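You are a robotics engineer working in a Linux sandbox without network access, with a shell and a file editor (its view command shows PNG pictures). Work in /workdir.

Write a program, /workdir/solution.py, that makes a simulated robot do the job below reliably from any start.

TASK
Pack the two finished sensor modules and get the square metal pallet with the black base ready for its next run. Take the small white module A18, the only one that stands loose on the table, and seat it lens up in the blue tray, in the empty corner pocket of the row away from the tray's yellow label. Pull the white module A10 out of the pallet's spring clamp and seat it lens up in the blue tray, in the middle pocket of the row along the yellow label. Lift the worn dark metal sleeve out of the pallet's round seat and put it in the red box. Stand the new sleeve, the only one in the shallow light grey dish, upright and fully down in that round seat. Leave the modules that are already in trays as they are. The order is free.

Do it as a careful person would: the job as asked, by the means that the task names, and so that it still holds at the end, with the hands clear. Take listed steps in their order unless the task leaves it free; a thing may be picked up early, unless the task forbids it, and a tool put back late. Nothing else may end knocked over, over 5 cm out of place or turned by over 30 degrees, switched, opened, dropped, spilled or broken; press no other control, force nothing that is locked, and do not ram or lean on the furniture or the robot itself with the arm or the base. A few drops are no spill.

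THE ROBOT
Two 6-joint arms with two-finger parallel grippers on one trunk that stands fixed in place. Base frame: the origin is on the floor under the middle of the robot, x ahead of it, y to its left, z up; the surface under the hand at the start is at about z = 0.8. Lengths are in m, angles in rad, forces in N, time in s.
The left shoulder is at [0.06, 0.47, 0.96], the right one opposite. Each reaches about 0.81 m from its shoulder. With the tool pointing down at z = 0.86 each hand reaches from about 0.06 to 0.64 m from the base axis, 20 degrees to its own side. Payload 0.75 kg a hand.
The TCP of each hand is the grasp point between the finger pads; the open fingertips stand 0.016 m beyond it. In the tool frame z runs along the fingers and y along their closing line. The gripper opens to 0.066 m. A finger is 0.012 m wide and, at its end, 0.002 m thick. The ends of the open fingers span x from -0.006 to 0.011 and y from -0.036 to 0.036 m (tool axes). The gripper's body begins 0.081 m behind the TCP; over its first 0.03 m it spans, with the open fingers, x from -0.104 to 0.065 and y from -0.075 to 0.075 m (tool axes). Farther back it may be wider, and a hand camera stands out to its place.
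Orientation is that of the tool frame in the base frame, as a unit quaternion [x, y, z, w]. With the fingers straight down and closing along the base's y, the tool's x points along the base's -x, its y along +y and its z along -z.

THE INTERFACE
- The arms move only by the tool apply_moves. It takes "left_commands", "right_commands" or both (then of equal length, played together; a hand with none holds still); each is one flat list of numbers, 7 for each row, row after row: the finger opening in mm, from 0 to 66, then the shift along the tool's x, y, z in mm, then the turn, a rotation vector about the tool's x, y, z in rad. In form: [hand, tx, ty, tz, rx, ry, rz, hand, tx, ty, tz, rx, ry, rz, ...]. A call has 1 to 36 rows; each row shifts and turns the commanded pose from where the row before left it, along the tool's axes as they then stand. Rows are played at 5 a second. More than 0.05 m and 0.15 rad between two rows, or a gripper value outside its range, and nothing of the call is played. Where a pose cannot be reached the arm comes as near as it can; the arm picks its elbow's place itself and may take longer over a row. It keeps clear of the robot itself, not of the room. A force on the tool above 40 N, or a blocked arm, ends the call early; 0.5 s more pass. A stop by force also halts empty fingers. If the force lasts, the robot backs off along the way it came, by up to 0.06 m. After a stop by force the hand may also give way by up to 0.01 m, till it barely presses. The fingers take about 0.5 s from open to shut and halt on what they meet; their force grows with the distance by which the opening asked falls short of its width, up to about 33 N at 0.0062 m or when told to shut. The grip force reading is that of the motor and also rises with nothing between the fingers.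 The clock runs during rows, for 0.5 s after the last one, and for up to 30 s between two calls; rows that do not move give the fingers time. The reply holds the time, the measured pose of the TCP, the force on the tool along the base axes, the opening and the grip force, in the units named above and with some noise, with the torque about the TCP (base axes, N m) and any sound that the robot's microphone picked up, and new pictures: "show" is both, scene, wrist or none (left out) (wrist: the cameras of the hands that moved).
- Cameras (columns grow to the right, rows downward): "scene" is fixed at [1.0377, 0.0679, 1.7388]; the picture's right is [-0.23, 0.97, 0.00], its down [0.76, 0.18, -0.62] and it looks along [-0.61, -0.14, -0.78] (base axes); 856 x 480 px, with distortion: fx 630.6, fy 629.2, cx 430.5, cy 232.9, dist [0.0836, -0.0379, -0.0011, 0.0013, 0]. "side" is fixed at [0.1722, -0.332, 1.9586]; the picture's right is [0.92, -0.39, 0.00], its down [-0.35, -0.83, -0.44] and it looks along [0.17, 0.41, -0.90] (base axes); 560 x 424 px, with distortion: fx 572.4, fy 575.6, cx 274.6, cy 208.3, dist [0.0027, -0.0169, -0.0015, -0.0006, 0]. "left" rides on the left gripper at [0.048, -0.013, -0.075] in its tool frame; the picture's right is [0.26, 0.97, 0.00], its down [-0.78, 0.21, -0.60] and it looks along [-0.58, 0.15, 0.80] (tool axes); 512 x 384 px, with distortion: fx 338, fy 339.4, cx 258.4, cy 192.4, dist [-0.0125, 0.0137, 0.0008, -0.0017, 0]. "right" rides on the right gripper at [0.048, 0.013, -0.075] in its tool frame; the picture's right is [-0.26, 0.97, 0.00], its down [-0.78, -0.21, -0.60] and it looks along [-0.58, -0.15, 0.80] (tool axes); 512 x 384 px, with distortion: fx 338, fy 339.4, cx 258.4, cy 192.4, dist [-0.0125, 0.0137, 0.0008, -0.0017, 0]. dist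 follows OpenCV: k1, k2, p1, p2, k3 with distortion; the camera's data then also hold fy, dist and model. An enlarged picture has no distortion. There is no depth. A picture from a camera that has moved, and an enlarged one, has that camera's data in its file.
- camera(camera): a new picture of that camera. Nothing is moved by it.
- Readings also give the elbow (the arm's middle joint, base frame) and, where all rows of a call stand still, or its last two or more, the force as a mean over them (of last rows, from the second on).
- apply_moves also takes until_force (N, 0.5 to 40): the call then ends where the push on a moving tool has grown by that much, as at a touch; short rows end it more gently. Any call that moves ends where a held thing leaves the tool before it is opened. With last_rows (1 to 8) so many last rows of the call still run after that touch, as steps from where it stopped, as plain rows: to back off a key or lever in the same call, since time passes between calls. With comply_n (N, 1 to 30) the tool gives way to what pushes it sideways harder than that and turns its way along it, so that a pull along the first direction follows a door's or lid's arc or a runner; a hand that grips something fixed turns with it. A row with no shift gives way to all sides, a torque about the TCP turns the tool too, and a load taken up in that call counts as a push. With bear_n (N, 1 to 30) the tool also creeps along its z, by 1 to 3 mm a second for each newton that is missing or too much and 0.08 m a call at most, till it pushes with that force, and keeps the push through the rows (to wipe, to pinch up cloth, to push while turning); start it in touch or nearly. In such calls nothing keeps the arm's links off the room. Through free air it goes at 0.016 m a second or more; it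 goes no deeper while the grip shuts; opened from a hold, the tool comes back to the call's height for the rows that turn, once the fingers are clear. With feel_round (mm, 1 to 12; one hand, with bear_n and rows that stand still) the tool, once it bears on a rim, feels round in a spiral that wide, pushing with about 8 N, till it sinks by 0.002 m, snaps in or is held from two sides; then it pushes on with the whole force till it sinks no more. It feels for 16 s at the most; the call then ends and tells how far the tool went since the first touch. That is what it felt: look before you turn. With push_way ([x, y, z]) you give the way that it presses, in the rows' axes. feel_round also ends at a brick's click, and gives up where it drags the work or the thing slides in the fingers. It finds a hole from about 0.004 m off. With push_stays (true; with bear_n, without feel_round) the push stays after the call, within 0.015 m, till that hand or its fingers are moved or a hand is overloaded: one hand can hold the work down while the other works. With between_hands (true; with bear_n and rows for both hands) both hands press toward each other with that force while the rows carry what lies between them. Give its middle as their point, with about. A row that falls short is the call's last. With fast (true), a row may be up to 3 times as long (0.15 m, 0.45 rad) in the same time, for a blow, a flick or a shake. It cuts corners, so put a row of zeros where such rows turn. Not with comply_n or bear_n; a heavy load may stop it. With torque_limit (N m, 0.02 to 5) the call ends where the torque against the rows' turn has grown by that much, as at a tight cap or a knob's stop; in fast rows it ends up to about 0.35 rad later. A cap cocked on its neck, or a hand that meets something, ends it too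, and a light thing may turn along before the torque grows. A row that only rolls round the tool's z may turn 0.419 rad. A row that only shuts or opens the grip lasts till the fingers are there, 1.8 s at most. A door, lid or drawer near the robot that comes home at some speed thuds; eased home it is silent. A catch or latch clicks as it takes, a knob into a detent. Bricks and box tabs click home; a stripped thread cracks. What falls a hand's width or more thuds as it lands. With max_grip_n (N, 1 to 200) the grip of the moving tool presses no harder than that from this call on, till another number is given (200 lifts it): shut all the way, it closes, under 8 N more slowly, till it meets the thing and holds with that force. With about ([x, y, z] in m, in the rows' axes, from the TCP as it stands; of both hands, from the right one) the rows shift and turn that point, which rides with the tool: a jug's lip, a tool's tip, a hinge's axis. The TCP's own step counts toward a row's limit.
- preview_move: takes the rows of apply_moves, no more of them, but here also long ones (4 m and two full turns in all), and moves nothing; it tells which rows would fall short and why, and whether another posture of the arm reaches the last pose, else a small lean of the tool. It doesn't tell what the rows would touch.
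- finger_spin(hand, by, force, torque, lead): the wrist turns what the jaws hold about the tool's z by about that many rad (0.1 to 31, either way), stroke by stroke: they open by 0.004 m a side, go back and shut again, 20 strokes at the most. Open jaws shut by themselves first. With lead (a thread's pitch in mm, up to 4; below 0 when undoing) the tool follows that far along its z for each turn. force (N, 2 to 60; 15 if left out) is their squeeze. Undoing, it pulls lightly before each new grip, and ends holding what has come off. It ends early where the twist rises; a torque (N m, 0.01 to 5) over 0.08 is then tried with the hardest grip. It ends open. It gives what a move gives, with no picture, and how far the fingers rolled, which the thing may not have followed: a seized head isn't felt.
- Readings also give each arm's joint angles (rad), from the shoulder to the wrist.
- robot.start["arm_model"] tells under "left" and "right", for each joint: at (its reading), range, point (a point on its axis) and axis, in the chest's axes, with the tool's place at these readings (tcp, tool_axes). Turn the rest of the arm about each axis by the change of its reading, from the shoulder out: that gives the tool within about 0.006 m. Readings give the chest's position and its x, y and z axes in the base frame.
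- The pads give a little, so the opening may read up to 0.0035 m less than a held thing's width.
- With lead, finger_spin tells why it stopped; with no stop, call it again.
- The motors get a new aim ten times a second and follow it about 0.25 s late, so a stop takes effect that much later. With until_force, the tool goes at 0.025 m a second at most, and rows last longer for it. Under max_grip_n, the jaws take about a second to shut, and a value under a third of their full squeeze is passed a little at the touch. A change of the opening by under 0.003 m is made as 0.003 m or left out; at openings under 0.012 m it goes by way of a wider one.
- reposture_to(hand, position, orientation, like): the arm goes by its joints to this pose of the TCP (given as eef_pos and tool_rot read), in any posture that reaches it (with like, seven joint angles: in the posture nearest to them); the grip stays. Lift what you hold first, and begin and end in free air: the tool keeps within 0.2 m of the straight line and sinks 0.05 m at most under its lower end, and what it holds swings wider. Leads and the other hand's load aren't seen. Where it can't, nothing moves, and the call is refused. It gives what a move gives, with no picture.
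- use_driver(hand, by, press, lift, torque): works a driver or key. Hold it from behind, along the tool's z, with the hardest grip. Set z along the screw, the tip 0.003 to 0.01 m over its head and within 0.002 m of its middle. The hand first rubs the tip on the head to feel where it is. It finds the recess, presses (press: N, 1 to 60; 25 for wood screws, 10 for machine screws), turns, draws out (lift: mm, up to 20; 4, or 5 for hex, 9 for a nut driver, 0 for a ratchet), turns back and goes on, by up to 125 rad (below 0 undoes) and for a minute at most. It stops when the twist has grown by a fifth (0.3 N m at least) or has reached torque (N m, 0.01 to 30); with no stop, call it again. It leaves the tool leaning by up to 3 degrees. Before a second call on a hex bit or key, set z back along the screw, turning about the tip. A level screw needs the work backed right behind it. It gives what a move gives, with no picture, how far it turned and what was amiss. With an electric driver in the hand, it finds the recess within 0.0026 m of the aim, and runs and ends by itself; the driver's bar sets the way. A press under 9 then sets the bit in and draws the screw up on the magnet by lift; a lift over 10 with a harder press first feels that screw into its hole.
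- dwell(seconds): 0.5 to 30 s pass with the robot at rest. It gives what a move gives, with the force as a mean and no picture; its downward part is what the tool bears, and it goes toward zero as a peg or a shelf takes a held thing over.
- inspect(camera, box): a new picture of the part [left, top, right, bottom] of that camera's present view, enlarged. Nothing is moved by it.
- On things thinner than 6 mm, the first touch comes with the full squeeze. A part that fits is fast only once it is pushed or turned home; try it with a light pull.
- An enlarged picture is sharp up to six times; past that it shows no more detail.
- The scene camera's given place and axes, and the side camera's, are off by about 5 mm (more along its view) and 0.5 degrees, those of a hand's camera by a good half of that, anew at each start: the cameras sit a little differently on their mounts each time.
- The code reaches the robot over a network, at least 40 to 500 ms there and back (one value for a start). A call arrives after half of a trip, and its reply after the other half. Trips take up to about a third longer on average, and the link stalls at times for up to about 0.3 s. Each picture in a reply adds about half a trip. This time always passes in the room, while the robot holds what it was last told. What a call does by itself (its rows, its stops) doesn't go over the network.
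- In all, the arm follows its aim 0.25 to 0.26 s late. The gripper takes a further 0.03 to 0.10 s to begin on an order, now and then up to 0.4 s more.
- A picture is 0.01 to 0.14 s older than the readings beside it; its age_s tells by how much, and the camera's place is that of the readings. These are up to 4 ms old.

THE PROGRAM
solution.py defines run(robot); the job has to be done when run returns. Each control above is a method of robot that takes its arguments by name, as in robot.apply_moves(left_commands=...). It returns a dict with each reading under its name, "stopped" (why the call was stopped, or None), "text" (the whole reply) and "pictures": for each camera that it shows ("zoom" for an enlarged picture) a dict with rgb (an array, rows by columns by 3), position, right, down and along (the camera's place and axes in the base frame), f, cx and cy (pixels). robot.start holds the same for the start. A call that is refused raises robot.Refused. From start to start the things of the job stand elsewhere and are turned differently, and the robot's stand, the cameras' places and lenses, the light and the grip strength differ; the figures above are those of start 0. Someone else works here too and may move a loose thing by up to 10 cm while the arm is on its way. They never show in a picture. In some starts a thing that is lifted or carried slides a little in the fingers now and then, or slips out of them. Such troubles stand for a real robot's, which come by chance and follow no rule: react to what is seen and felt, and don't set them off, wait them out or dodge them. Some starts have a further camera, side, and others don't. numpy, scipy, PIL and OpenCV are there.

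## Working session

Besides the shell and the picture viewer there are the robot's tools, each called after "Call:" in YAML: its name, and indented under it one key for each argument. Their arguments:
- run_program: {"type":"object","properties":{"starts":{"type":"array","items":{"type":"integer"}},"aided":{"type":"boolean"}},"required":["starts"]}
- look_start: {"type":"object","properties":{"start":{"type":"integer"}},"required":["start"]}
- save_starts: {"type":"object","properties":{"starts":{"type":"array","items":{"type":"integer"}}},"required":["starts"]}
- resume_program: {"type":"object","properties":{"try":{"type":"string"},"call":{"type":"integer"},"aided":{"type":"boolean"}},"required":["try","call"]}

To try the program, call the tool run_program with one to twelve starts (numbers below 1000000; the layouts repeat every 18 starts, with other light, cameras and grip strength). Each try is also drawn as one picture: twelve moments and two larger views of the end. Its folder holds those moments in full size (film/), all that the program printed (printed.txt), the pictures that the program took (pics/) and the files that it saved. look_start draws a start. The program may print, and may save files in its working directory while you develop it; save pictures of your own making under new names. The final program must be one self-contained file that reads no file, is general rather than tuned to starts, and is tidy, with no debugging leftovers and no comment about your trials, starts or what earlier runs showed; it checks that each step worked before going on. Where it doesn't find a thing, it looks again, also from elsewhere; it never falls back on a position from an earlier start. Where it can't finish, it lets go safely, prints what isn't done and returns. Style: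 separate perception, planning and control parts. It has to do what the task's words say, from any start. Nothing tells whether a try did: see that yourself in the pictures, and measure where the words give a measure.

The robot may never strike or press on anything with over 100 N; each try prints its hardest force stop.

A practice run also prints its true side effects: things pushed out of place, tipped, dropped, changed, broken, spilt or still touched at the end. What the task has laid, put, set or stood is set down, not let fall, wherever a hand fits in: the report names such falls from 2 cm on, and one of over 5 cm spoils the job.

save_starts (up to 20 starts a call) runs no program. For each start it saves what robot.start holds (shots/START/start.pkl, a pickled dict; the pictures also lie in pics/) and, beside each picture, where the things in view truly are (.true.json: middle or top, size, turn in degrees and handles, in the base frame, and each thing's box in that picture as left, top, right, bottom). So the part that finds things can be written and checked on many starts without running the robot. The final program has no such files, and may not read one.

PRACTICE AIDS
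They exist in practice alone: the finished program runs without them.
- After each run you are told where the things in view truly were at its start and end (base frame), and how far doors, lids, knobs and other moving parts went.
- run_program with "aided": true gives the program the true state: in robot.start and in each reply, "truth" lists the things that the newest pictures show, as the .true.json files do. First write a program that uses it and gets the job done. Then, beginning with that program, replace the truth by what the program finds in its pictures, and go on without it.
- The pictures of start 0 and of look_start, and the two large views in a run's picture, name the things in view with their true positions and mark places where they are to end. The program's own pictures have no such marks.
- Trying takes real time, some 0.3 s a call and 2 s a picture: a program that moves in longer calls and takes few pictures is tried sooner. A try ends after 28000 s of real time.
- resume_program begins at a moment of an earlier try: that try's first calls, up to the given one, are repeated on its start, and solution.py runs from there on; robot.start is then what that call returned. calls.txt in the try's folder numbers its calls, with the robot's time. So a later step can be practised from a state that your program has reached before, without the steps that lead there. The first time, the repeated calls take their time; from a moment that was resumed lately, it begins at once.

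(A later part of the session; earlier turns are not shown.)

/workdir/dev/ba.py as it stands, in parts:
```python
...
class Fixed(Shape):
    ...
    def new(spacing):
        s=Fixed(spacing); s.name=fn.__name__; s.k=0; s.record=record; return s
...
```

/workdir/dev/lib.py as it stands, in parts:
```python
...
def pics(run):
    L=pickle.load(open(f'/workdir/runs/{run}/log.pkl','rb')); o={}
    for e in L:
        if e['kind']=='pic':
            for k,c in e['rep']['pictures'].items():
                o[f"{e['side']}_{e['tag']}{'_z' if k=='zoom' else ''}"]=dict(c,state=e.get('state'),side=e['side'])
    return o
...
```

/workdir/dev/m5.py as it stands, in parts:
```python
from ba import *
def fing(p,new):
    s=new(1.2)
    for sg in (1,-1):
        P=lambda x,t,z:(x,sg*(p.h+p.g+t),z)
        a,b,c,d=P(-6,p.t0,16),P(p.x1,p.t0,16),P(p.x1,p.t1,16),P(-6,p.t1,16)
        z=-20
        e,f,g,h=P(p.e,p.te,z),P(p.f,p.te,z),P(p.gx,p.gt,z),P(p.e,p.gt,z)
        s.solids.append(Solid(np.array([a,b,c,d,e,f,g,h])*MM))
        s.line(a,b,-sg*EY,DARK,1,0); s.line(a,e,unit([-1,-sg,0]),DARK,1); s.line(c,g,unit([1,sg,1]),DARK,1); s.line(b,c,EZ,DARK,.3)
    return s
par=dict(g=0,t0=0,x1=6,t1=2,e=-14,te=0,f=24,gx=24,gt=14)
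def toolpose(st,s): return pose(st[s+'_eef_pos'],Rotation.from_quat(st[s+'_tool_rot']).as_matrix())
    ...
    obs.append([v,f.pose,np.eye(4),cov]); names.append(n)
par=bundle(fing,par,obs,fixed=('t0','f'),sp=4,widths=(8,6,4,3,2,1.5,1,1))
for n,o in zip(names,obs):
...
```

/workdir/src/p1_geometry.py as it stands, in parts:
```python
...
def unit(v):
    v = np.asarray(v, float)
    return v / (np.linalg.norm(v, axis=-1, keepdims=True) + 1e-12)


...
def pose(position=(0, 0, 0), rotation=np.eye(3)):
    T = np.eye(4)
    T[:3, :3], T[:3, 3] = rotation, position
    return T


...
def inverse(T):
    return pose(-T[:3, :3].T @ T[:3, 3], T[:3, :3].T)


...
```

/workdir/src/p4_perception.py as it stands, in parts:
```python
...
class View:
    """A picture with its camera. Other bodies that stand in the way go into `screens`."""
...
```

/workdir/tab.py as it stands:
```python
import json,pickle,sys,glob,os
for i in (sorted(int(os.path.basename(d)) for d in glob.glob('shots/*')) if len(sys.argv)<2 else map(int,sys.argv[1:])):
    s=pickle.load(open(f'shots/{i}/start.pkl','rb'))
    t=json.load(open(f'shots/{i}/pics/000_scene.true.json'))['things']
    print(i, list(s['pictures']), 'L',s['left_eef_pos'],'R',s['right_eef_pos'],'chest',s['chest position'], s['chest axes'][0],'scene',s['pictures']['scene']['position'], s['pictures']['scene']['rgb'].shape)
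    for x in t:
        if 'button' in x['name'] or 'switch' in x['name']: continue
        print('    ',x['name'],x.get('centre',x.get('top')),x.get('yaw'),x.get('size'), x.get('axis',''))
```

View /workdir/start0/pics/000_scene.png

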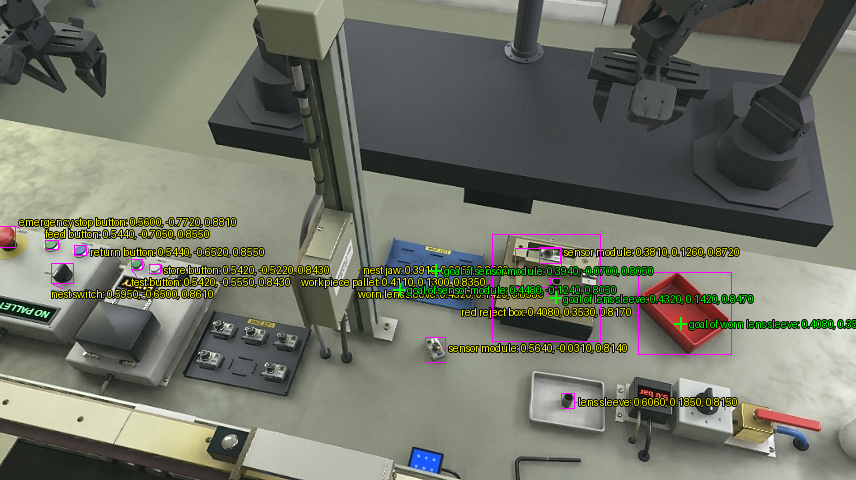

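```bash
cd /workdir && python3 tab.py; ls runs/005_start12 runs/005_start12/x 2>/dev/null | head -80; python3 -c "
import json
t=json.load(open('shots/0/pics/000_scene.true.json'))
for x in t['things']: print(x)
print({k:v for k,v in t.items() if k!='things'})
"
```

```text
0 ['scene', 'right', 'left', 'side'] L [0.2988, 0.1895, 1.1053] R [0.37, -0.6623, 1.0656] chest [0.0001, -0.0, 0.96] [1.0, -0.0002, 0.0] scene [1.0377 0.0679 1.7388] (480, 856, 3)
     sensor module [0.564, -0.031, 0.814] 37.0 [0.034, 0.022, 0.027] 
     blue module tray back right pocket [0.448, -0.124, 0.805] -90.0 [0.037, 0.025] 
     sensor module [0.381, 0.126, 0.872] -90.0 [0.034, 0.022, 0.027] 
     blue module tray front middle pocket [0.394, -0.07, 0.805] -90.0 [0.037, 0.025] 
     worn lens sleeve [0.432, 0.142, 0.858] -90.0 [0.015, 0.014, 0.023] 
     red reject box [0.408, 0.353, 0.817] -44.0 [0.084, 0.115, 0.034] 
     lens sleeve [0.606, 0.185, 0.815] -90.0 [0.015, 0.014, 0.023] 
     round pallet seat [0.432, 0.142, 0.847] -90.0 [0.017, 0.017] 
     nest jaw [0.391, 0.095, 0.852] None None [-1.0, 0.0, 0.0]
     workpiece pallet [0.411, 0.13, 0.835] -90.0 [0.16, 0.16, 0.07] 
1 ['scene', 'right', 'left', 'side'] L [0.2715, 0.2272, 1.1576] R [0.345, -0.079, 1.0314] chest [-0.0001, -0.0001, 0.9601] [1.0, 0.0, 0.0] scene [0.9002 0.5725 1.4328] (480, 856, 3)
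     sensor module [0.602, 0.039, 0.814] -76.0 [0.034, 0.022, 0.027] 
     blue module tray back right pocket [0.362, -0.124, 0.805] -90.0 [0.037, 0.025] 
     sensor module [0.295, 0.126, 0.872] -90.0 [0.034, 0.022, 0.027] 
     blue module tray front middle pocket [0.308, -0.07, 0.805] -90.0 [0.037, 0.025] 
     worn lens sleeve [0.346, 0.142, 0.858] -90.0 [0.015, 0.014, 0.023] 
     red reject box [0.323, 0.372, 0.817] -167.0 [0.084, 0.115, 0.034] 
     lens sleeve [0.52, 0.185, 0.815] -90.0 [0.015, 0.014, 0.023] 
     round pallet seat [0.346, 0.142, 0.847] -90.0 [0.017, 0.017] 
     sensor module [0.362, -0.016, 0.819] -90.0 [0.034, 0.022, 0.027] 
     blue module tray [0.335, -0.07, 0.807] -90.0 [0.17, 0.12, 0.014] 
     nest jaw [0.305, 0.095, 0.852] None None [-1.0, 0.0, 0.0]
     workpiece pallet [0.325, 0.13, 0.835] -90.0 [0.16, 0.16, 0.07] 
     sensor module [0.522, -0.269, 0.819] -88.0 [0.034, 0.022, 0.027] 
     sensor module [0.576, -0.267, 0.819] -88.0 [0.034, 0.022, 0.027] 
     sensor module [0.523, -0.323, 0.819] -88.0 [0.034, 0.022, 0.027] 
     black module tray [0.55, -0.322, 0.807] -88.0 [0.17, 0.12, 0.014] 
2 ['scene', 'right', 'left', 'side'] L [0.267, 0.2329, 1.1639] R [0.3525, -0.0357, 1.0306] chest [-0.0001, -0.0, 0.96] [1.0, 0.0, 0.0] scene [0.8184 0.0917 1.6494] (480, 856, 3)
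     sensor module [0.517, -0.031, 0.814] 176.0 [0.034, 0.022, 0.027] 
     blue module tray back right pocket [0.369, -0.124, 0.805] -90.0 [0.037, 0.025] 
     sensor module [0.302, 0.126, 0.872] -90.0 [0.034, 0.022, 0.027] 
     blue module tray front middle pocket [0.315, -0.07, 0.805] -90.0 [0.037, 0.025] 
     worn lens sleeve [0.353, 0.142, 0.858] -90.0 [0.015, 0.014, 0.023] 
     red reject box [0.418, 0.42, 0.817] 123.0 [0.084, 0.115, 0.034] 
     lens sleeve [0.527, 0.185, 0.815] -90.0 [0.015, 0.014, 0.023] 
     round pallet seat [0.353, 0.142, 0.847] -90.0 [0.017, 0.017] 
     sensor module [0.369, -0.016, 0.819] -90.0 [0.034, 0.022, 0.027] 
     nest jaw [0.312, 0.095, 0.852] None None [-1.0, 0.0, 0.0]
     blue module tray [0.342, -0.07, 0.807] -90.0 [0.17, 0.12, 0.014] 
     workpiece pallet [0.332, 0.13, 0.835] -90.0 [0.16, 0.16, 0.07] 
     sensor module [0.529, -0.269, 0.819] -88.0 [0.034, 0.022, 0.027] 
     sleeve dish [0.527, 0.185, 0.808] -86.0 [0.11, 0.08, 0.016] 
     sensor module [0.583, -0.267, 0.819] -88.0 [0.034, 0.022, 0.027] 
     sensor module [0.53, -0.323, 0.819] -88.0 [0.034, 0.022, 0.027] 
3 ['scene', 'right', 'left', 'side'] L [0.3261, 0.262, 1.0933] R [0.3517, -0.0378, 1.0318] chest [0.0002, -0.0001, 0.96] [1.0, -0.0002, 0.0] scene [0.5225 0.5731 1.6662] (480, 856, 3)
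     sensor module [0.484, -0.002, 0.814] 19.0 [0.034, 0.022, 0.027] 
     blue module tray back right pocket [0.327, -0.124, 0.805] -90.0 [0.037, 0.025] 
     sensor module [0.26, 0.126, 0.872] -90.0 [0.034, 0.022, 0.027] 
     blue module tray front middle pocket [0.273, -0.07, 0.805] -90.0 [0.037, 0.025] 
     worn lens sleeve [0.311, 0.142, 0.858] -90.0 [0.015, 0.014, 0.023] 
     red reject box [0.317, 0.416, 0.817] 7.0 [0.084, 0.115, 0.034] 
     lens sleeve [0.485, 0.185, 0.815] -90.0 [0.015, 0.014, 0.023] 
     round pallet seat [0.311, 0.142, 0.847] -90.0 [0.017, 0.017] 
     sensor module [0.327, -0.016, 0.819] -90.0 [0.034, 0.022, 0.027] 
     blue module tray [0.3, -0.07, 0.807] -90.0 [0.17, 0.12, 0.014] 
     nest jaw [0.27, 0.095, 0.852] None None [-1.0, 0.0, 0.0]
     workpiece pallet [0.29, 0.13, 0.835] -90.0 [0.16, 0.16, 0.07] 
     pressure knob [0.535, 0.37, 0.866] None None [0.0, 0.0, -1.0]
     sleeve dish [0.485, 0.185, 0.808] -86.0 [0.11, 0.08, 0.016] 
     sensor module [0.487, -0.269, 0.819] -89.0 [0.034, 0.022, 0.027] 
     sensor module [0.541, -0.267, 0.819] -89.0 [0.034, 0.022, 0.027] 
4 ['scene', 'right', 'left', 'side'] L [0.2911, 0.2023, 1.1269] R [0.2862, -0.0462, 1.07] chest [-0.0, 0.0002, 0.9601] [1.0, -0.0002, 0.0] scene [ 1.2092 -0.1153  1.6756] (480, 856, 3)
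     sensor module [0.45, 0.037, 0.814] -74.0 [0.034, 0.022, 0.027] 
     blue module tray back right pocket [0.363, -0.124, 0.805] -90.0 [0.037, 0.025] 
     sensor module [0.296, 0.126, 0.872] -90.0 [0.034, 0.022, 0.027] 
     blue module tray front middle pocket [0.309, -0.07, 0.805] -90.0 [0.037, 0.025] 
     worn lens sleeve [0.347, 0.142, 0.858] -90.0 [0.015, 0.014, 0.023] 
     red reject box [0.334, 0.365, 0.817] -112.0 [0.084, 0.115, 0.034] 
     lens sleeve [0.521, 0.185, 0.815] -90.0 [0.015, 0.014, 0.023] 
     round pallet seat [0.347, 0.142, 0.847] -90.0 [0.017, 0.017] 
     nest jaw [0.306, 0.095, 0.852] None None [-1.0, 0.0, 0.0]
     sensor module [0.363, -0.016, 0.819] -90.0 [0.034, 0.022, 0.027] 
     blue module tray [0.336, -0.07, 0.807] -90.0 [0.17, 0.12, 0.014] 
     workpiece pallet [0.326, 0.13, 0.835] -90.0 [0.16, 0.16, 0.07] 
     sleeve dish [0.521, 0.185, 0.808] -86.0 [0.11, 0.08, 0.016] 
     sensor module [0.523, -0.269, 0.819] -89.0 [0.034, 0.022, 0.027] 
     pressure knob [0.585, 0.37, 0.866] None None [0.0, 0.0, -1.0]
     sensor module [0.524, -0.323, 0.819] -89.0 [0.034, 0.022, 0.027] 
5 ['scene', 'right', 'left', 'side'] L [0.2836, 0.2121, 1.1515] R [0.3533, -0.0304, 1.0301] chest [0.0001, -0.0002, 0.9599] [1.0, 0.0, 0.0] scene [0.652  0.5993 1.5104] (480, 856, 3)
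     sensor module [0.575, 0.077, 0.814] 3.0 [0.034, 0.022, 0.027] 
     blue module tray back right pocket [0.425, -0.124, 0.805] -90.0 [0.037, 0.025] 
     sensor module [0.358, 0.126, 0.872] -90.0 [0.034, 0.022, 0.027] 
     blue module tray front middle pocket [0.371, -0.07, 0.805] -90.0 [0.037, 0.025] 
     worn lens sleeve [0.409, 0.142, 0.858] -90.0 [0.015, 0.014, 0.023] 
     red reject box [0.312, 0.339, 0.817] -100.0 [0.084, 0.115, 0.034] 
     lens sleeve [0.583, 0.185, 0.815] -90.0 [0.015, 0.014, 0.023] 
     round pallet seat [0.409, 0.142, 0.847] -90.0 [0.017, 0.017] 
     nest jaw [0.368, 0.095, 0.852] None None [-1.0, 0.0, 0.0]
     sensor module [0.425, -0.016, 0.819] -90.0 [0.034, 0.022, 0.027] 
     blue module tray [0.398, -0.07, 0.807] -90.0 [0.17, 0.12, 0.014] 
     workpiece pallet [0.388, 0.13, 0.835] -90.0 [0.16, 0.16, 0.07] 
     sleeve dish [0.583, 0.185, 0.808] -86.0 [0.11, 0.08, 0.016] 
     sensor module [0.585, -0.269, 0.819] -88.0 [0.034, 0.022, 0.027] 
     pressure knob [0.535, 0.37, 0.866] None None [0.0, 0.0, -1.0]
     sensor module [0.639, -0.267, 0.819] -88.0 [0.034, 0.022, 0.027] 
6 ['scene', 'right', 'left', 'side'] L [0.3362, 0.2928, 1.0742] R [0.3516, -0.0459, 1.0312] chest [-0.0001, -0.0001, 0.9599] [1.0, -0.0002, 0.0] scene [0.8762 0.755  1.8393] (480, 856, 3)
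     sensor module [0.493, -0.086, 0.814] 79.0 [0.034, 0.022, 0.027] 
     blue module tray back right pocket [0.348, -0.074, 0.805] -90.0 [0.037, 0.025] 
     sensor module [0.281, 0.176, 0.872] -90.0 [0.034, 0.022, 0.027] 
     blue module tray front middle pocket [0.294, -0.02, 0.805] -90.0 [0.037, 0.025] 
     worn lens sleeve [0.332, 0.192, 0.858] -90.0 [0.015, 0.014, 0.023] 
     red reject box [0.363, 0.466, 0.817] 84.0 [0.084, 0.115, 0.034] 
     lens sleeve [0.506, 0.235, 0.815] -90.0 [0.015, 0.014, 0.023] 
     round pallet seat [0.332, 0.192, 0.847] -90.0 [0.017, 0.017] 
     blue module tray [0.321, -0.02, 0.807] -90.0 [0.17, 0.12, 0.014] 
     sensor module [0.348, 0.034, 0.819] -90.0 [0.034, 0.022, 0.027] 
     nest jaw [0.291, 0.145, 0.852] None None [-1.0, 0.0, 0.0]
     workpiece pallet [0.311, 0.18, 0.835] -90.0 [0.16, 0.16, 0.07] 
     sleeve dish [0.506, 0.235, 0.808] -86.0 [0.11, 0.08, 0.016] 
     sensor module [0.508, -0.219, 0.819] -89.0 [0.034, 0.022, 0.027] 
     pressure knob [0.585, 0.42, 0.866] None None [0.0, 0.0, -1.0]
     sensor module [0.562, -0.217, 0.819] -89.0 [0.034, 0.022, 0.027] 
7 ['scene', 'right', 'left', 'side'] L [0.3407, 0.2436, 1.0632] R [0.3522, -0.0374, 1.031] chest [-0.0001, -0.0, 0.9598] [1.0, 0.0, 0.0] scene [ 1.0297 -0.0556  1.4897] (480, 856, 3)
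     sensor module [0.602, 0.033, 0.814] -109.0 [0.034, 0.022, 0.027] 
     blue module tray back right pocket [0.522, -0.124, 0.805] -90.0 [0.037, 0.025] 
     sensor module [0.455, 0.126, 0.872] -90.0 [0.034, 0.022, 0.027] 
     blue module tray front middle pocket [0.468, -0.07, 0.805] -90.0 [0.037, 0.025] 
     worn lens sleeve [0.506, 0.142, 0.858] -90.0 [0.015, 0.014, 0.023] 
     red reject box [0.379, 0.405, 0.817] 142.0 [0.084, 0.115, 0.034] 
     lens sleeve [0.68, 0.185, 0.815] -90.0 [0.015, 0.014, 0.023] 
     round pallet seat [0.506, 0.142, 0.847] -90.0 [0.017, 0.017] 
     nest jaw [0.465, 0.095, 0.852] None None [-1.0, 0.0, 0.0]
     blue module tray [0.495, -0.07, 0.807] -90.0 [0.17, 0.12, 0.014] 
     sensor module [0.522, -0.016, 0.819] -90.0 [0.034, 0.022, 0.027] 
     workpiece pallet [0.485, 0.13, 0.835] -90.0 [0.16, 0.16, 0.07] 
     pressure knob [0.635, 0.37, 0.866] None None [0.0, 0.0, -1.0]
     air valve lever [0.635, 0.471, 0.865] None None [0.0, 0.0, 1.0]
     sleeve dish [0.68, 0.185, 0.808] -86.0 [0.11, 0.08, 0.016] 
8 ['scene', 'right', 'left', 'side'] L [0.2716, 0.227, 1.1403] R [0.3776, -0.6483, 1.0583] chest [0.0, 0.0001, 0.9601] [1.0, -0.0002, 0.0] scene [0.6724 0.3964 1.786 ] (480, 856, 3)
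     sensor module [0.576, -0.017, 0.814] -140.0 [0.034, 0.022, 0.027] 
     blue module tray back right pocket [0.347, -0.124, 0.805] -90.0 [0.037, 0.025] 
     sensor module [0.28, 0.126, 0.872] -90.0 [0.034, 0.022, 0.027] 
     blue module tray front middle pocket [0.293, -0.07, 0.805] -90.0 [0.037, 0.025] 
     worn lens sleeve [0.331, 0.142, 0.858] -90.0 [0.015, 0.014, 0.023] 
     red reject box [0.414, 0.36, 0.817] 171.0 [0.084, 0.115, 0.034] 
     lens sleeve [0.505, 0.185, 0.815] -90.0 [0.015, 0.014, 0.023] 
     round pallet seat [0.331, 0.142, 0.847] -90.0 [0.017, 0.017] 
     nest jaw [0.29, 0.095, 0.852] None None [-1.0, 0.0, 0.0]
     workpiece pallet [0.31, 0.13, 0.835] -90.0 [0.16, 0.16, 0.07] 
9 ['scene', 'right', 'left', 'side'] L [0.3841, 0.2466, 1.0336] R [0.3485, -0.0653, 1.0318] chest [-0.0003, -0.0001, 0.9599] [1.0, -0.0002, 0.0] scene [1.0105 0.2125 1.391 ] (480, 856, 3)
     sensor module [0.491, 0.049, 0.814] -72.0 [0.034, 0.022, 0.027] 
     blue module tray back right pocket [0.391, -0.124, 0.805] -90.0 [0.037, 0.025] 
     sensor module [0.324, 0.126, 0.872] -90.0 [0.034, 0.022, 0.027] 
     blue module tray front middle pocket [0.337, -0.07, 0.805] -90.0 [0.037, 0.025] 
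     worn lens sleeve [0.375, 0.142, 0.858] -90.0 [0.015, 0.014, 0.023] 
     red reject box [0.408, 0.352, 0.817] -95.0 [0.084, 0.115, 0.034] 
     lens sleeve [0.549, 0.185, 0.815] -90.0 [0.015, 0.014, 0.023] 
     round pallet seat [0.375, 0.142, 0.847] -90.0 [0.017, 0.017] 
     blue module tray [0.364, -0.07, 0.807] -90.0 [0.17, 0.12, 0.014] 
     sensor module [0.391, -0.016, 0.819] -90.0 [0.034, 0.022, 0.027] 
     workpiece pallet [0.354, 0.13, 0.835] -90.0 [0.16, 0.16, 0.07] 
     nest jaw [0.334, 0.095, 0.852] None None [-1.0, 0.0, 0.0]
     pressure knob [0.535, 0.37, 0.866] None None [0.0, 0.0, -1.0]
     sleeve dish [0.549, 0.185, 0.808] -86.0 [0.11, 0.08, 0.016] 
     air valve lever [0.535, 0.471, 0.865] None None [0.0, 0.0, 1.0]
     sensor module [0.551, -0.269, 0.819] -89.0 [0.034, 0.022, 0.027] 
10 ['scene', 'right', 'left', 'side'] L [0.4027, 0.3577, 1.0867] R [0.3447, -0.0782, 1.0316] chest [0.0, -0.0, 0.9599] [1.0, 0.0, 0.0] scene [0.7938 0.5277 1.5425] (480, 856, 3)
     sensor module [0.564, 0.072, 0.814] 140.0 [0.034, 0.022, 0.027] 
     blue module tray back right pocket [0.441, -0.124, 0.805] -90.0 [0.037, 0.025] 
     sensor module [0.374, 0.126, 0.872] -90.0 [0.034, 0.022, 0.027] 
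     blue module tray front middle pocket [0.387, -0.07, 0.805] -90.0 [0.037, 0.025] 
     worn lens sleeve [0.425, 0.142, 0.858] -90.0 [0.015, 0.014, 0.023] 
     red reject box [0.312, 0.386, 0.817] 146.0 [0.084, 0.115, 0.034] 
     lens sleeve [0.599, 0.185, 0.815] -90.0 [0.015, 0.014, 0.023] 
     round pallet seat [0.425, 0.142, 0.847] -90.0 [0.017, 0.017] 
     blue module tray [0.414, -0.07, 0.807] -90.0 [0.17, 0.12, 0.014] 
     sensor module [0.441, -0.016, 0.819] -90.0 [0.034, 0.022, 0.027] 
     pressure knob [0.535, 0.37, 0.866] None None [0.0, 0.0, -1.0]
     nest jaw [0.384, 0.095, 0.852] None None [-1.0, 0.0, 0.0]
     air valve lever [0.535, 0.471, 0.865] None None [0.0, 0.0, 1.0]
     workpiece pallet [0.404, 0.13, 0.835] -90.0 [0.16, 0.16, 0.07] 
     alcohol dispenser dish [0.515, 0.6, 0.863] None None [0.0, 0.0, -1.0]
     alcohol dispenser [0.515, 0.6, 0.827] -90.0 [0.058, 0.058, 0.055] 
11 ['scene', 'right', 'left', 'side'] L [0.3429, 0.0897, 1.0326] R [0.286, -0.2092, 1.1365] chest [-0.0001, -0.0, 0.9598] [1.0, 0.0, 0.0] scene [0.7453 0.4867 1.4381] (480, 856, 3)
     sensor module [0.657, -0.156, 0.814] -63.0 [0.034, 0.022, 0.027] 
     blue module tray back right pocket [0.436, -0.324, 0.805] -90.0 [0.037, 0.025] 
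     sensor module [0.369, -0.074, 0.872] -90.0 [0.034, 0.022, 0.027] 
     blue module tray front middle pocket [0.382, -0.27, 0.805] -90.0 [0.037, 0.025] 
     worn lens sleeve [0.42, -0.058, 0.858] -90.0 [0.015, 0.014, 0.023] 
     red reject box [0.458, 0.133, 0.817] -34.0 [0.084, 0.115, 0.034] 
     lens sleeve [0.594, -0.015, 0.815] -90.0 [0.015, 0.014, 0.023] 
     round pallet seat [0.42, -0.058, 0.847] -90.0 [0.017, 0.017] 
     workpiece pallet [0.399, -0.07, 0.835] -90.0 [0.16, 0.16, 0.07] 
     nest jaw [0.379, -0.105, 0.852] None None [-1.0, 0.0, 0.0]
     pressure knob [0.585, 0.17, 0.866] None None [0.0, 0.0, -1.0]
     air valve lever [0.585, 0.271, 0.865] None None [0.0, 0.0, 1.0]
     sleeve dish [0.594, -0.015, 0.808] -86.0 [0.11, 0.08, 0.016] 
     sensor module [0.436, -0.216, 0.819] -90.0 [0.034, 0.022, 0.027] 
     blue module tray [0.409, -0.27, 0.807] -90.0 [0.17, 0.12, 0.014] 
     alcohol dispenser dish [0.565, 0.4, 0.863] None None [0.0, 0.0, -1.0]
12 ['scene', 'right', 'left', 'side'] L [0.4388, 0.3123, 1.0327] R [0.3509, -0.044, 1.0314] chest [0.0001, -0.0001, 0.96] [1.0, -0.0002, 0.0] scene [0.9384 0.0192 1.4133] (480, 856, 3)
     sensor module [0.411, 0.008, 0.814] 11.0 [0.034, 0.022, 0.027] 
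     blue module tray back right pocket [0.316, -0.124, 0.805] -90.0 [0.037, 0.025] 
     sensor module [0.249, 0.126, 0.872] -90.0 [0.034, 0.022, 0.027] 
     blue module tray front middle pocket [0.262, -0.07, 0.805] -90.0 [0.037, 0.025] 
     worn lens sleeve [0.3, 0.142, 0.858] -90.0 [0.015, 0.014, 0.023] 
     red reject box [0.389, 0.359, 0.817] 4.0 [0.084, 0.115, 0.034] 
     lens sleeve [0.474, 0.185, 0.815] -90.0 [0.015, 0.014, 0.023] 
     round pallet seat [0.3, 0.142, 0.847] -90.0 [0.017, 0.017] 
     pressure knob [0.535, 0.37, 0.866] None None [0.0, 0.0, -1.0]
     sensor module [0.316, -0.016, 0.819] -90.0 [0.034, 0.022, 0.027] 
     blue module tray [0.289, -0.07, 0.807] -90.0 [0.17, 0.12, 0.014] 
     nest jaw [0.259, 0.095, 0.852] None None [-1.0, 0.0, 0.0]
     air valve lever [0.535, 0.471, 0.865] None None [0.0, 0.0, 1.0]
     sleeve dish [0.474, 0.185, 0.808] -86.0 [0.11, 0.08, 0.016] 
     workpiece pallet [0.279, 0.13, 0.835] -90.0 [0.16, 0.16, 0.07] 
     hex key [0.579, 0.17, 0.802] -78.0 [0.095, 0.036, 0.005] 
13 ['scene', 'right', 'left', 'side'] L [0.3214, 0.1498, 1.0324] R [0.3311, -0.1259, 1.0329] chest [-0.0, -0.0001, 0.9598] [1.0, 0.0, 0.0] scene [0.9715 0.3062 1.3877] (480, 856, 3)
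     sensor module [0.427, -0.081, 0.814] 25.0 [0.034, 0.022, 0.027] 
     blue module tray back right pocket [0.351, -0.174, 0.805] -90.0 [0.037, 0.025] 
     sensor module [0.284, 0.076, 0.872] -90.0 [0.034, 0.022, 0.027] 
     blue module tray front middle pocket [0.297, -0.12, 0.805] -90.0 [0.037, 0.025] 
     worn lens sleeve [0.335, 0.092, 0.858] -90.0 [0.015, 0.014, 0.023] 
     red reject box [0.347, 0.353, 0.817] -57.0 [0.084, 0.115, 0.034] 
     lens sleeve [0.509, 0.135, 0.815] -90.0 [0.015, 0.014, 0.023] 
     round pallet seat [0.335, 0.092, 0.847] -90.0 [0.017, 0.017] 
     nest jaw [0.294, 0.045, 0.852] None None [-1.0, 0.0, 0.0]
     workpiece pallet [0.314, 0.08, 0.835] -90.0 [0.16, 0.16, 0.07] 
     sensor module [0.351, -0.066, 0.819] -90.0 [0.034, 0.022, 0.027] 
     blue module tray [0.324, -0.12, 0.807] -90.0 [0.17, 0.12, 0.014] 
     sleeve dish [0.509, 0.135, 0.808] -86.0 [0.11, 0.08, 0.016] 
     sensor module [0.511, -0.319, 0.819] -88.0 [0.034, 0.022, 0.027] 
     pressure knob [0.585, 0.32, 0.866] None None [0.0, 0.0, -1.0]
     hex key [0.614, 0.12, 0.802] -78.0 [0.095, 0.036, 0.005] 
14 ['scene', 'right', 'left', 'side'] L [0.3476, 0.2332, 1.0668] R [0.2839, -0.0602, 1.0836] chest [0.0, 0.0001, 0.96] [1.0, -0.0002, 0.0] scene [0.6396 0.5741 1.5137] (480, 856, 3)
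     sensor module [0.564, 0.03, 0.814] 163.0 [0.034, 0.022, 0.027] 
     blue module tray back right pocket [0.47, -0.174, 0.805] -90.0 [0.037, 0.025] 
     sensor module [0.403, 0.076, 0.872] -90.0 [0.034, 0.022, 0.027] 
     blue module tray front middle pocket [0.416, -0.12, 0.805] -90.0 [0.037, 0.025] 
     worn lens sleeve [0.454, 0.092, 0.858] -90.0 [0.015, 0.014, 0.023] 
     red reject box [0.396, 0.267, 0.817] -92.0 [0.084, 0.115, 0.034] 
     lens sleeve [0.628, 0.135, 0.815] -90.0 [0.015, 0.014, 0.023] 
     round pallet seat [0.454, 0.092, 0.847] -90.0 [0.017, 0.017] 
     nest jaw [0.413, 0.045, 0.852] None None [-1.0, 0.0, 0.0]
     workpiece pallet [0.433, 0.08, 0.835] -90.0 [0.16, 0.16, 0.07] 
     pressure knob [0.585, 0.32, 0.866] None None [0.0, 0.0, -1.0]
     blue module tray [0.443, -0.12, 0.807] -90.0 [0.17, 0.12, 0.014] 
     sensor module [0.47, -0.066, 0.819] -90.0 [0.034, 0.022, 0.027] 
     air valve lever [0.585, 0.421, 0.865] None None [0.0, 0.0, 1.0]
     sleeve dish [0.628, 0.135, 0.808] -86.0 [0.11, 0.08, 0.016] 
     alcohol dispenser dish [0.565, 0.55, 0.863] None None [0.0, 0.0, -1.0]
15 ['scene', 'right', 'left', 'side'] L [0.348, 0.0669, 1.032] R [0.3217, -0.2671, 1.0552] chest [-0.0001, -0.0, 0.96] [1.0, -0.0002, 0.0] scene [0.8361 0.4673 1.4501] (480, 856, 3)
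     sensor module [0.642, -0.106, 0.814] 128.0 [0.034, 0.022, 0.027] 
     blue module tray back right pocket [0.444, -0.324, 0.805] -90.0 [0.037, 0.025] 
     sensor module [0.377, -0.074, 0.872] -90.0 [0.034, 0.022, 0.027] 
     blue module tray front middle pocket [0.39, -0.27, 0.805] -90.0 [0.037, 0.025] 
     worn lens sleeve [0.428, -0.058, 0.858] -90.0 [0.015, 0.014, 0.023] 
     red reject box [0.303, 0.13, 0.817] -140.0 [0.084, 0.115, 0.034] 
     lens sleeve [0.602, -0.015, 0.815] -90.0 [0.015, 0.014, 0.023] 
     round pallet seat [0.428, -0.058, 0.847] -90.0 [0.017, 0.017] 
     workpiece pallet [0.407, -0.07, 0.835] -90.0 [0.16, 0.16, 0.07] 
     nest jaw [0.387, -0.105, 0.852] None None [-1.0, 0.0, 0.0]
     blue module tray [0.417, -0.27, 0.807] -90.0 [0.17, 0.12, 0.014] 
     sensor module [0.444, -0.216, 0.819] -90.0 [0.034, 0.022, 0.027] 
     pressure knob [0.585, 0.17, 0.866] None None [0.0, 0.0, -1.0]
     sleeve dish [0.602, -0.015, 0.808] -86.0 [0.11, 0.08, 0.016] 
     air valve lever [0.585, 0.271, 0.865] None None [0.0, 0.0, 1.0]
     sensor module [0.604, -0.469, 0.819] -89.0 [0.034, 0.022, 0.027] 
16 ['scene', 'right', 'left', 'side'] L [0.321, 0.2692, 1.125] R [0.3501, -0.0519, 1.0304] chest [0.0, -0.0002, 0.96] [1.0, -0.0002, 0.0] scene [0.9655 0.4739 1.4202] (480, 856, 3)
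     sensor module [0.551, 0.007, 0.814] -52.0 [0.034, 0.022, 0.027] 
     blue module tray back right pocket [0.476, -0.074, 0.805] -90.0 [0.037, 0.025] 
     sensor module [0.409, 0.176, 0.872] -90.0 [0.034, 0.022, 0.027] 
     blue module tray front middle pocket [0.422, -0.02, 0.805] -90.0 [0.037, 0.025] 
     worn lens sleeve [0.46, 0.192, 0.858] -90.0 [0.015, 0.014, 0.023] 
     red reject box [0.374, 0.375, 0.817] 125.0 [0.084, 0.115, 0.034] 
     lens sleeve [0.634, 0.235, 0.815] -90.0 [0.015, 0.014, 0.023] 
     round pallet seat [0.46, 0.192, 0.847] -90.0 [0.017, 0.017] 
     blue module tray [0.449, -0.02, 0.807] -90.0 [0.17, 0.12, 0.014] 
     sensor module [0.476, 0.034, 0.819] -90.0 [0.034, 0.022, 0.027] 
     nest jaw [0.419, 0.145, 0.852] None None [-1.0, 0.0, 0.0]
     workpiece pallet [0.439, 0.18, 0.835] -90.0 [0.16, 0.16, 0.07] 
     sensor module [0.636, -0.219, 0.819] -89.0 [0.034, 0.022, 0.027] 
     sensor module [0.637, -0.273, 0.819] -89.0 [0.034, 0.022, 0.027] 
     pressure knob [0.635, 0.42, 0.866] None None [0.0, 0.0, -1.0]
     sensor module [0.69, -0.217, 0.819] -89.0 [0.034, 0.022, 0.027] 
17 ['scene', 'right', 'left', 'side'] L [0.2734, 0.0968, 1.0599] R [0.3163, -0.7268, 1.0209] chest [-0.0002, 0.0001, 0.9601] [1.0, 0.0, 0.0] scene [0.7645 0.4774 1.6593] (480, 856, 3)
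     sensor module [0.602, -0.24, 0.814] -74.0 [0.034, 0.022, 0.027] 
     blue module tray back right pocket [0.482, -0.224, 0.805] -90.0 [0.037, 0.025] 
     sensor module [0.415, 0.026, 0.872] -90.0 [0.034, 0.022, 0.027] 
     blue module tray front middle pocket [0.428, -0.17, 0.805] -90.0 [0.037, 0.025] 
     worn lens sleeve [0.466, 0.042, 0.858] -90.0 [0.015, 0.014, 0.023] 
     red reject box [0.528, 0.284, 0.817] -178.0 [0.084, 0.115, 0.034] 
     lens sleeve [0.64, 0.085, 0.815] -90.0 [0.015, 0.014, 0.023] 
     round pallet seat [0.466, 0.042, 0.847] -90.0 [0.017, 0.017] 
     nest jaw [0.425, -0.005, 0.852] None None [-1.0, 0.0, 0.0]
     workpiece pallet [0.445, 0.03, 0.835] -90.0 [0.16, 0.16, 0.07] 
     sensor module [0.482, -0.116, 0.819] -90.0 [0.034, 0.022, 0.027] 
runs/005_start12:
calls.txt
film
film.png
log.pkl
pics
printed.txt
solution.py
x

runs/005_start12/x:
left_dish-150.png
left_dish-150_z.png
left_dish-30.png
left_dish-30_z.png
left_dish-90.png
left_dish-90_z.png
left_dish30.png
left_dish30_z.png
left_f0.png
left_f12.png
left_f22.png
left_f36.png
left_f50.png
left_f66.png
right_f0.png
right_f12.png
right_f22.png
right_f36.png
right_f50.png
right_f66.png
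scene_all.png
scene_box_z.png
scene_dish_z.png
scene_grip-135_z.png
scene_grip-180_z.png
scene_grip-45_z.png
scene_grip-90_z.png
scene_grip0_z.png
side_all.png
side_box_z.png
side_dish_z.png
{'name': 'sensor module', 'centre': [0.564, -0.031, 0.814], 'size': [0.034, 0.022, 0.027], 'yaw': 37.0, 'tilt': 0, 'foot_top_z': [0.8, 0.827], 'box': [425, 337, 445, 362]}
{'name': 'blue module tray back right pocket', 'top': [0.448, -0.124, 0.805], 'size': [0.037, 0.025], 'yaw': -90.0}
{'name': 'sensor module', 'centre': [0.381, 0.126, 0.872], 'size': [0.034, 0.022, 0.027], 'yaw': -90.0, 'tilt': 0, 'foot_top_z': [0.859, 0.886], 'box': [539, 247, 560, 263]}
{'name': 'blue module tray front middle pocket', 'top': [0.394, -0.07, 0.805], 'size': [0.037, 0.025], 'yaw': -90.0}
{'name': 'worn lens sleeve', 'centre': [0.432, 0.142, 0.858], 'size': [0.015, 0.014, 0.023], 'yaw': -90.0, 'tilt': 0, 'foot_top_z': [0.847, 0.87], 'box': [550, 278, 561, 292]}
{'name': 'red reject box', 'centre': [0.408, 0.353, 0.817], 'size': [0.084, 0.115, 0.034], 'yaw': -44.0, 'tilt': 0, 'foot_top_z': [0.8, 0.834], 'box': [638, 272, 731, 354]}
{'name': 'lens sleeve', 'centre': [0.606, 0.185, 0.815], 'size': [0.015, 0.014, 0.023], 'yaw': -90.0, 'tilt': 0, 'foot_top_z': [0.804, 0.827], 'box': [561, 393, 574, 408]}
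{'name': 'round pallet seat', 'top': [0.432, 0.142, 0.847], 'size': [0.017, 0.017], 'yaw': -90.0}
{'name': 'return button', 'centre': [0.544, -0.652, 0.855], 'handles': [[0.544, -0.652, 0.859]], 'moves': 'slides', 'axis': [0.0, 0.0, -1.0], 'now': -0.0, 'shut_open': [0.0, 0.003], 'box': [74, 245, 86, 255]}
{'name': 'feed button', 'centre': [0.544, -0.705, 0.855], 'handles': [[0.544, -0.705, 0.859]], 'moves': 'slides', 'axis': [0.0, 0.0, -1.0], 'now': -0.0, 'shut_open': [0.0, 0.003], 'box': [45, 240, 58, 249]}
{'name': 'emergency stop button', 'centre': [0.56, -0.772, 0.881], 'handles': [[0.56, -0.772, 0.883]], 'moves': 'slides', 'axis': [0.0, 0.0, -1.0], 'now': 0.0, 'shut_open': [0.0, 0.007], 'box': [-13, 226, 15, 247]}
{'name': 'nest jaw', 'centre': [0.391, 0.095, 0.852], 'moves': 'slides', 'axis': [-1.0, 0.0, 0.0], 'now': 0.0004, 'shut_open': [0.0, 0.006], 'box': [515, 248, 561, 287]}
{'name': 'test button', 'centre': [0.542, -0.555, 0.843], 'handles': [[0.542, -0.555, 0.847]], 'moves': 'slides', 'axis': [0.0, 0.0, -1.0], 'now': -0.0, 'shut_open': [0.0, 0.003], 'box': [131, 259, 142, 269]}
{'name': 'nest switch', 'centre': [0.595, -0.65, 0.861], 'handles': [[0.595, -0.65, 0.867]], 'moves': 'turns', 'axis': [0.0, 0.0, -1.0], 'pivot': [0.595, -0.65, 0.852], 'now': 0.0, 'shut_open': [0.0, 90.0], 'box': [51, 263, 73, 283]}
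{'name': 'workpiece pallet', 'centre': [0.411, 0.13, 0.835], 'size': [0.16, 0.16, 0.07], 'yaw': -90.0, 'tilt': 0, 'foot_top_z': [0.8, 0.87], 'box': [492, 234, 600, 341]}
{'name': 'store button', 'centre': [0.542, -0.522, 0.843], 'handles': [[0.542, -0.522, 0.847]], 'moves': 'slides', 'axis': [0.0, 0.0, -1.0], 'now': -0.0, 'shut_open': [0.0, 0.003], 'box': [149, 264, 160, 273]}
{'time_s': 0.0}
```

```bash
cd /workdir && cat dev/mont.py && python3 dev/mont.py v/a.png 2 1.5 runs/005_start12/x/left_f66.png runs/005_start12/x/left_f22.png runs/005_start12/x/right_f36.png runs/005_start12/x/right_f0.png
```

```text
import sys,cv2,numpy as np
def mont(fs,out,cols=3,scale=1.0,labels=None):
    ims=[cv2.imread(f) if isinstance(f,str) else f for f in fs]
    h=max(i.shape[0] for i in ims); w=max(i.shape[1] for i in ims)
    o=[]
    for k,m in enumerate(ims):
        c=np.zeros((h,w,3),np.uint8); c[:m.shape[0],:m.shape[1]]=m
        c=cv2.resize(c,None,fx=scale,fy=scale,interpolation=cv2.INTER_AREA if scale<1 else cv2.INTER_CUBIC)
        lab=labels[k] if labels else (fs[k].split('/')[-1][:-4] if isinstance(fs[k],str) else str(k))
        cv2.putText(c,lab,(4,16),0,0.5,(0,255,255),1); o.append(c)
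    while len(o)%cols: o.append(np.zeros_like(o[0]))
    cv2.imwrite(out,np.vstack([np.hstack(o[i:i+cols]) for i in range(0,len(o),cols)]))
if __name__=='__main__':
    mont(sys.argv[4:],sys.argv[1],int(sys.argv[2]),float(sys.argv[3]))
```

View /workdir/v/a.png

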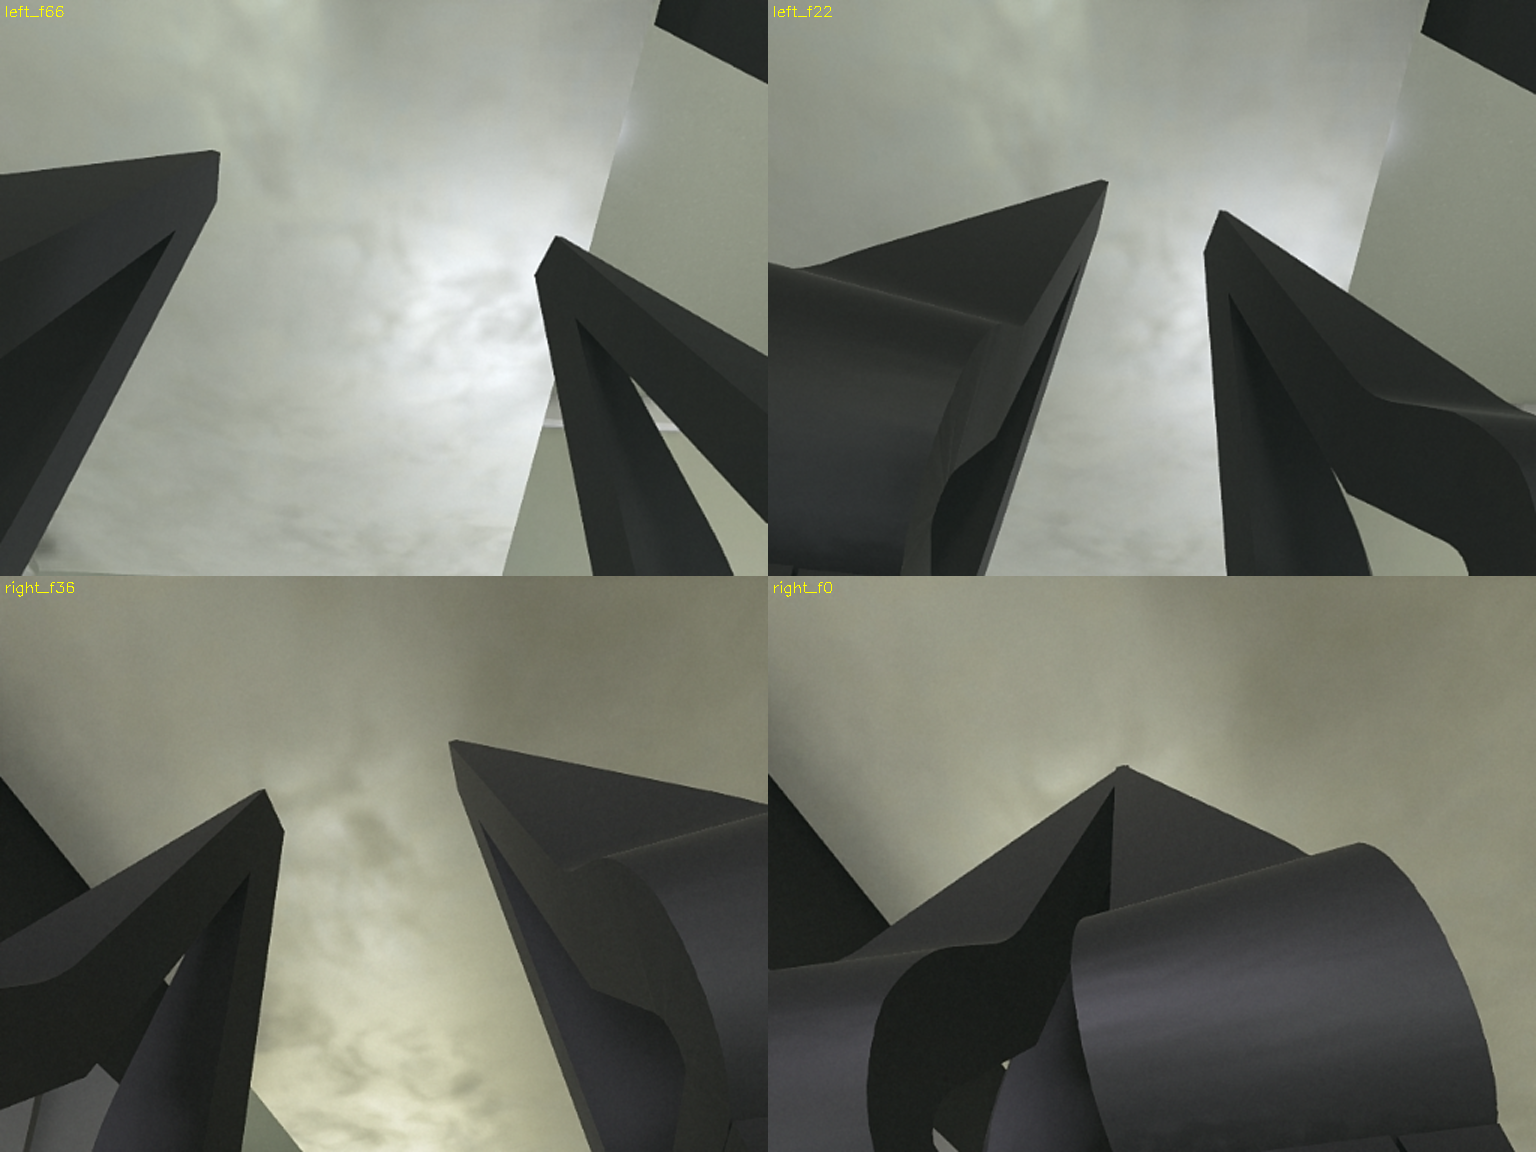

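```bash
cd /workdir/dev && cat > t1.py <<'E'
from ba import *
P=pics('005_start12')
def toolpose(st,s): return pose(st[s+'_eef_pos'],Rotation.from_quat(st[s+'_tool_rot']).as_matrix())
def ray(k,p,sg):
    pic=P[k]; side=pic['side']; v=View(pic); v.pose=inverse(toolpose(pic['state'],side))@v.pose
    h=pic['state'][side+'_opening']/2
    r=v.pose[:3,:3]@np.r_[(np.array(p)/1.5-v.centre)/v.focal,1]; e=v.pose[:3,3].copy()
    m=np.array([1,sg,1]); return (e*m-[0,h,0])*1000,unit(r*m)
def tri(L):
    A=np.zeros((3,3));b=np.zeros(3)
    for a in L:
        e,r=ray(*a); M=np.eye(3)-np.outer(r,r); A+=M;b+=M@e
    return np.linalg.solve(A,b)
def line(L):
    N=[];d=[]
    for k,p,q,sg in L:
        e,r=ray(k,p,sg); n=unit(np.cross(r,ray(k,q,sg)[1])); N.append(n); d.append(n@e)
    N=np.array(N);d=np.array(d)
    return [np.r_[np.linalg.lstsq(N[:,:2],d-N[:,2]*z,rcond=None)[0],z] for z in (16,0,-20)]
f,g='left_f66','left_f22'
print('A',tri([(f,(217,201),-1),(f,(535,275),1),(g,(1204-768,252),1)]))
print('B',tri([(f,(220,153),-1),(f,(556,236),1),(g,(1108-768,182),-1),(g,(1220-768,210),1)]))
print('C',tri([(f,(213,150),-1),(f,(562,237),1),(g,(1101-768,180),-1),(g,(1226-768,211),1)]))
print('hole',tri([(f,(175,231),-1),(f,(576,318),1),(g,(1228-768,292),1)]))
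print('outer',line([(f,(213,150),(0,175),-1),(f,(562,237),(768,357),1),(g,(1101-768,180),(820-768,267),-1),(g,(1226-768,211),(1512-768,403),1)]))
print('inner-x',line([(f,(217,201),(28,575),-1),(f,(535,275),(594,575),1),(g,(1204-768,252),(1227-768,575),1),(g,(1104-768,230),(988-768,575),-1)]))
print('inner+x',line([(f,(556,236),(768,412),1),(g,(1220-768,210),(1372-768,392),1),(g,(1108-768,182),(1022-768,325),-1)]))
print('knee',tri([(g,(1022-768,325),-1),(g,(1378-768,397),1)]), 'knee outer',tri([(g,(812-768,269),-1),(g,(1515-768,405),1)]))
E
python3 t1.py
```

```text
A [-2.099 -0.222 12.016]
B [ 7.648 -0.127 12.189]
C [ 7.692  1.169 12.355]
hole [ 1.142  1.814 -5.092]
outer [array([ 6.397,  0.925, 16.   ]), array([9.719, 7.653, 0.   ]), array([ 13.871,  16.062, -20.   ])]
inner-x [array([ 1.478, -1.702, 16.   ]), array([-4.739,  0.078,  0.   ]), array([-12.51 ,   2.302, -20.   ])]
inner+x [array([ 6.652, -0.312, 16.   ]), array([9.833, 1.374, 0.   ]), array([ 13.81 ,   3.482, -20.   ])]
knee [ 19.537   5.376 -42.877] knee outer [ 18.19   23.619 -39.116]
```

```bash
cd /workdir/dev && python3 - <<'E'
import re
s=open('m5.py').read()
a=s.index('def fing'); b=s.index('def toolpose')
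s=s[:a]+'''def fing(p,new):
    s=new(1.2)
    for sg in (1,-1):
        P=lambda x,t,z:(x,sg*(p.h+p.g+t),z)
        a,b,c,d=P(p.x0,0,p.zt),P(p.x1,0,p.zt),P(p.x1,p.t1,p.zt),P(p.x0,p.t1,p.zt)
        z=-14
        e,f,g,h=P(p.e,p.te,z),P(p.f,p.te,z),P(p.f,p.gt,z),P(p.e,p.gt,z)
        s.line(a,b,-sg*EY,DARK,1,0); s.line(a,e,unit([-1,-sg,0]),DARK,1); s.line(c,g,unit([1,sg,1]),DARK,1)
    return s
par=dict(g=0,x0=-4.8,x1=5,t1=1.3,e=-14,te=3,f=11,gt=14,zt=16)
'''+s[b:]
s=s.replace("fixed=('t0','f'),sp=4,widths=(8,6,4,3,2,1.5,1,1)","fixed=(),sp=3,widths=(8,8,6,6,4,4,3,2,1.5,1,1,1)")
open('m5.py','w').write(s)
E
python3 m5.py
```

```text
match [0.84 0.84 0.84 0.84 0.78 0.83 0.84 0.84 0.83 0.83 0.83 0.83 0.78 0.82 0.84 0.84 0.74 0.76 0.81 0.77 0.79 0.77 0.8  0.72 0.83 0.72 0.75 0.76 0.83 0.69 0.76 0.75 0.81
 0.75 0.83 0.75 0.7  0.73 0.8  0.74 0.72 0.76 0.77 0.77 0.75 0.77 0.81 0.76 0.72 0.73 0.71 0.83]
g=-0.08, x0=-2.18?, x1=7.31?, t1=3.04?, e=-12.90?, te=3.02, f=13.18?, gt=15.82?, zt=15.16?
12left_f66 66.0 [-0.3  0.  -2.5  0.   0.   0.2]
12left_f50 50.0 [-0.1  0.  -2.6  0.1  0.1  0.1]
12left_f36 36.0 [-0.1  0.1 -2.7  0.1  0.   0. ]
12left_f22 22.0 [-0.3  0.1 -2.6  0.1 -0.  -0.1]
12right_f66 66.0 [ 0.4 -4.1 -2.   0.3 -0.1 -0.2]
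12right_f50 50.0 [ 0.4 -3.9 -2.1  0.3 -0.1 -0.2]
12right_f36 36.0 [ 0.3 -3.9 -2.2  0.3 -0.1 -0.1]
12right_f22 22.0 [ 0.2 -3.7 -2.2  0.2 -0.1  0. ]
1left_f66 65.9 [ 1.3  0.7  1.9 -0.1  0.1  0.2]
1left_f50 49.9 [ 1.6  0.5  1.9 -0.1  0.1  0.2]
1left_f36 36.0 [ 1.5  0.6  1.9 -0.1  0.1  0.1]
1left_f22 22.1 [ 1.2  0.8  2.2 -0.1  0.1 -0. ]
1right_f66 65.9 [ 1.5  3.   0.4 -0.2  0.1 -0. ]
1right_f50 49.9 [ 1.2  3.   0.5 -0.2 -0.  -0. ]
1right_f36 36.0 [ 1.   2.9  0.4 -0.2 -0.   0.2]
1right_f22 22.1 [ 0.9  2.8  0.9 -0.2 -0.1  0.1]
s0left 66.1 [-4.6  3.1  0.7  0.  -0.2 -0.1]
s0right 66.1 [ 0.2  2.5 -0.4 -0.1 -0.   0. ]
s1left 65.9 [ 1.7  1.5  2.3 -0.1  0.2  0.2]
s1right 65.9 [-0.1  4.3  0.3 -0.2  0.1  0.1]
s2left 66.0 [-0.9 -1.1  2.4  0.1  0.1  0.1]
s2right 66.0 [ 0.  -1.2  2.5 -0.  -0.   0.1]
left [ 0.449 -0.442 -0.51   0.026  0.031 -0.051] [2.192 1.913 2.752 0.133 0.092 0.309]
[48.0674, -12.792, -74.7257, -0.5436, -0.4184, 1.2642] [0.465 0.458 0.165 0.002 0.001 0.001]
right [-0.492 -0.206  0.874  0.017 -0.02  -0.054] [3.027 2.255 2.53  0.145 0.092 0.122]
[48.0213, 12.8436, -73.9354, -0.4472, -0.5823, 1.7596] [0.662 0.758 0.148 0.002 0.002 0.001]
```

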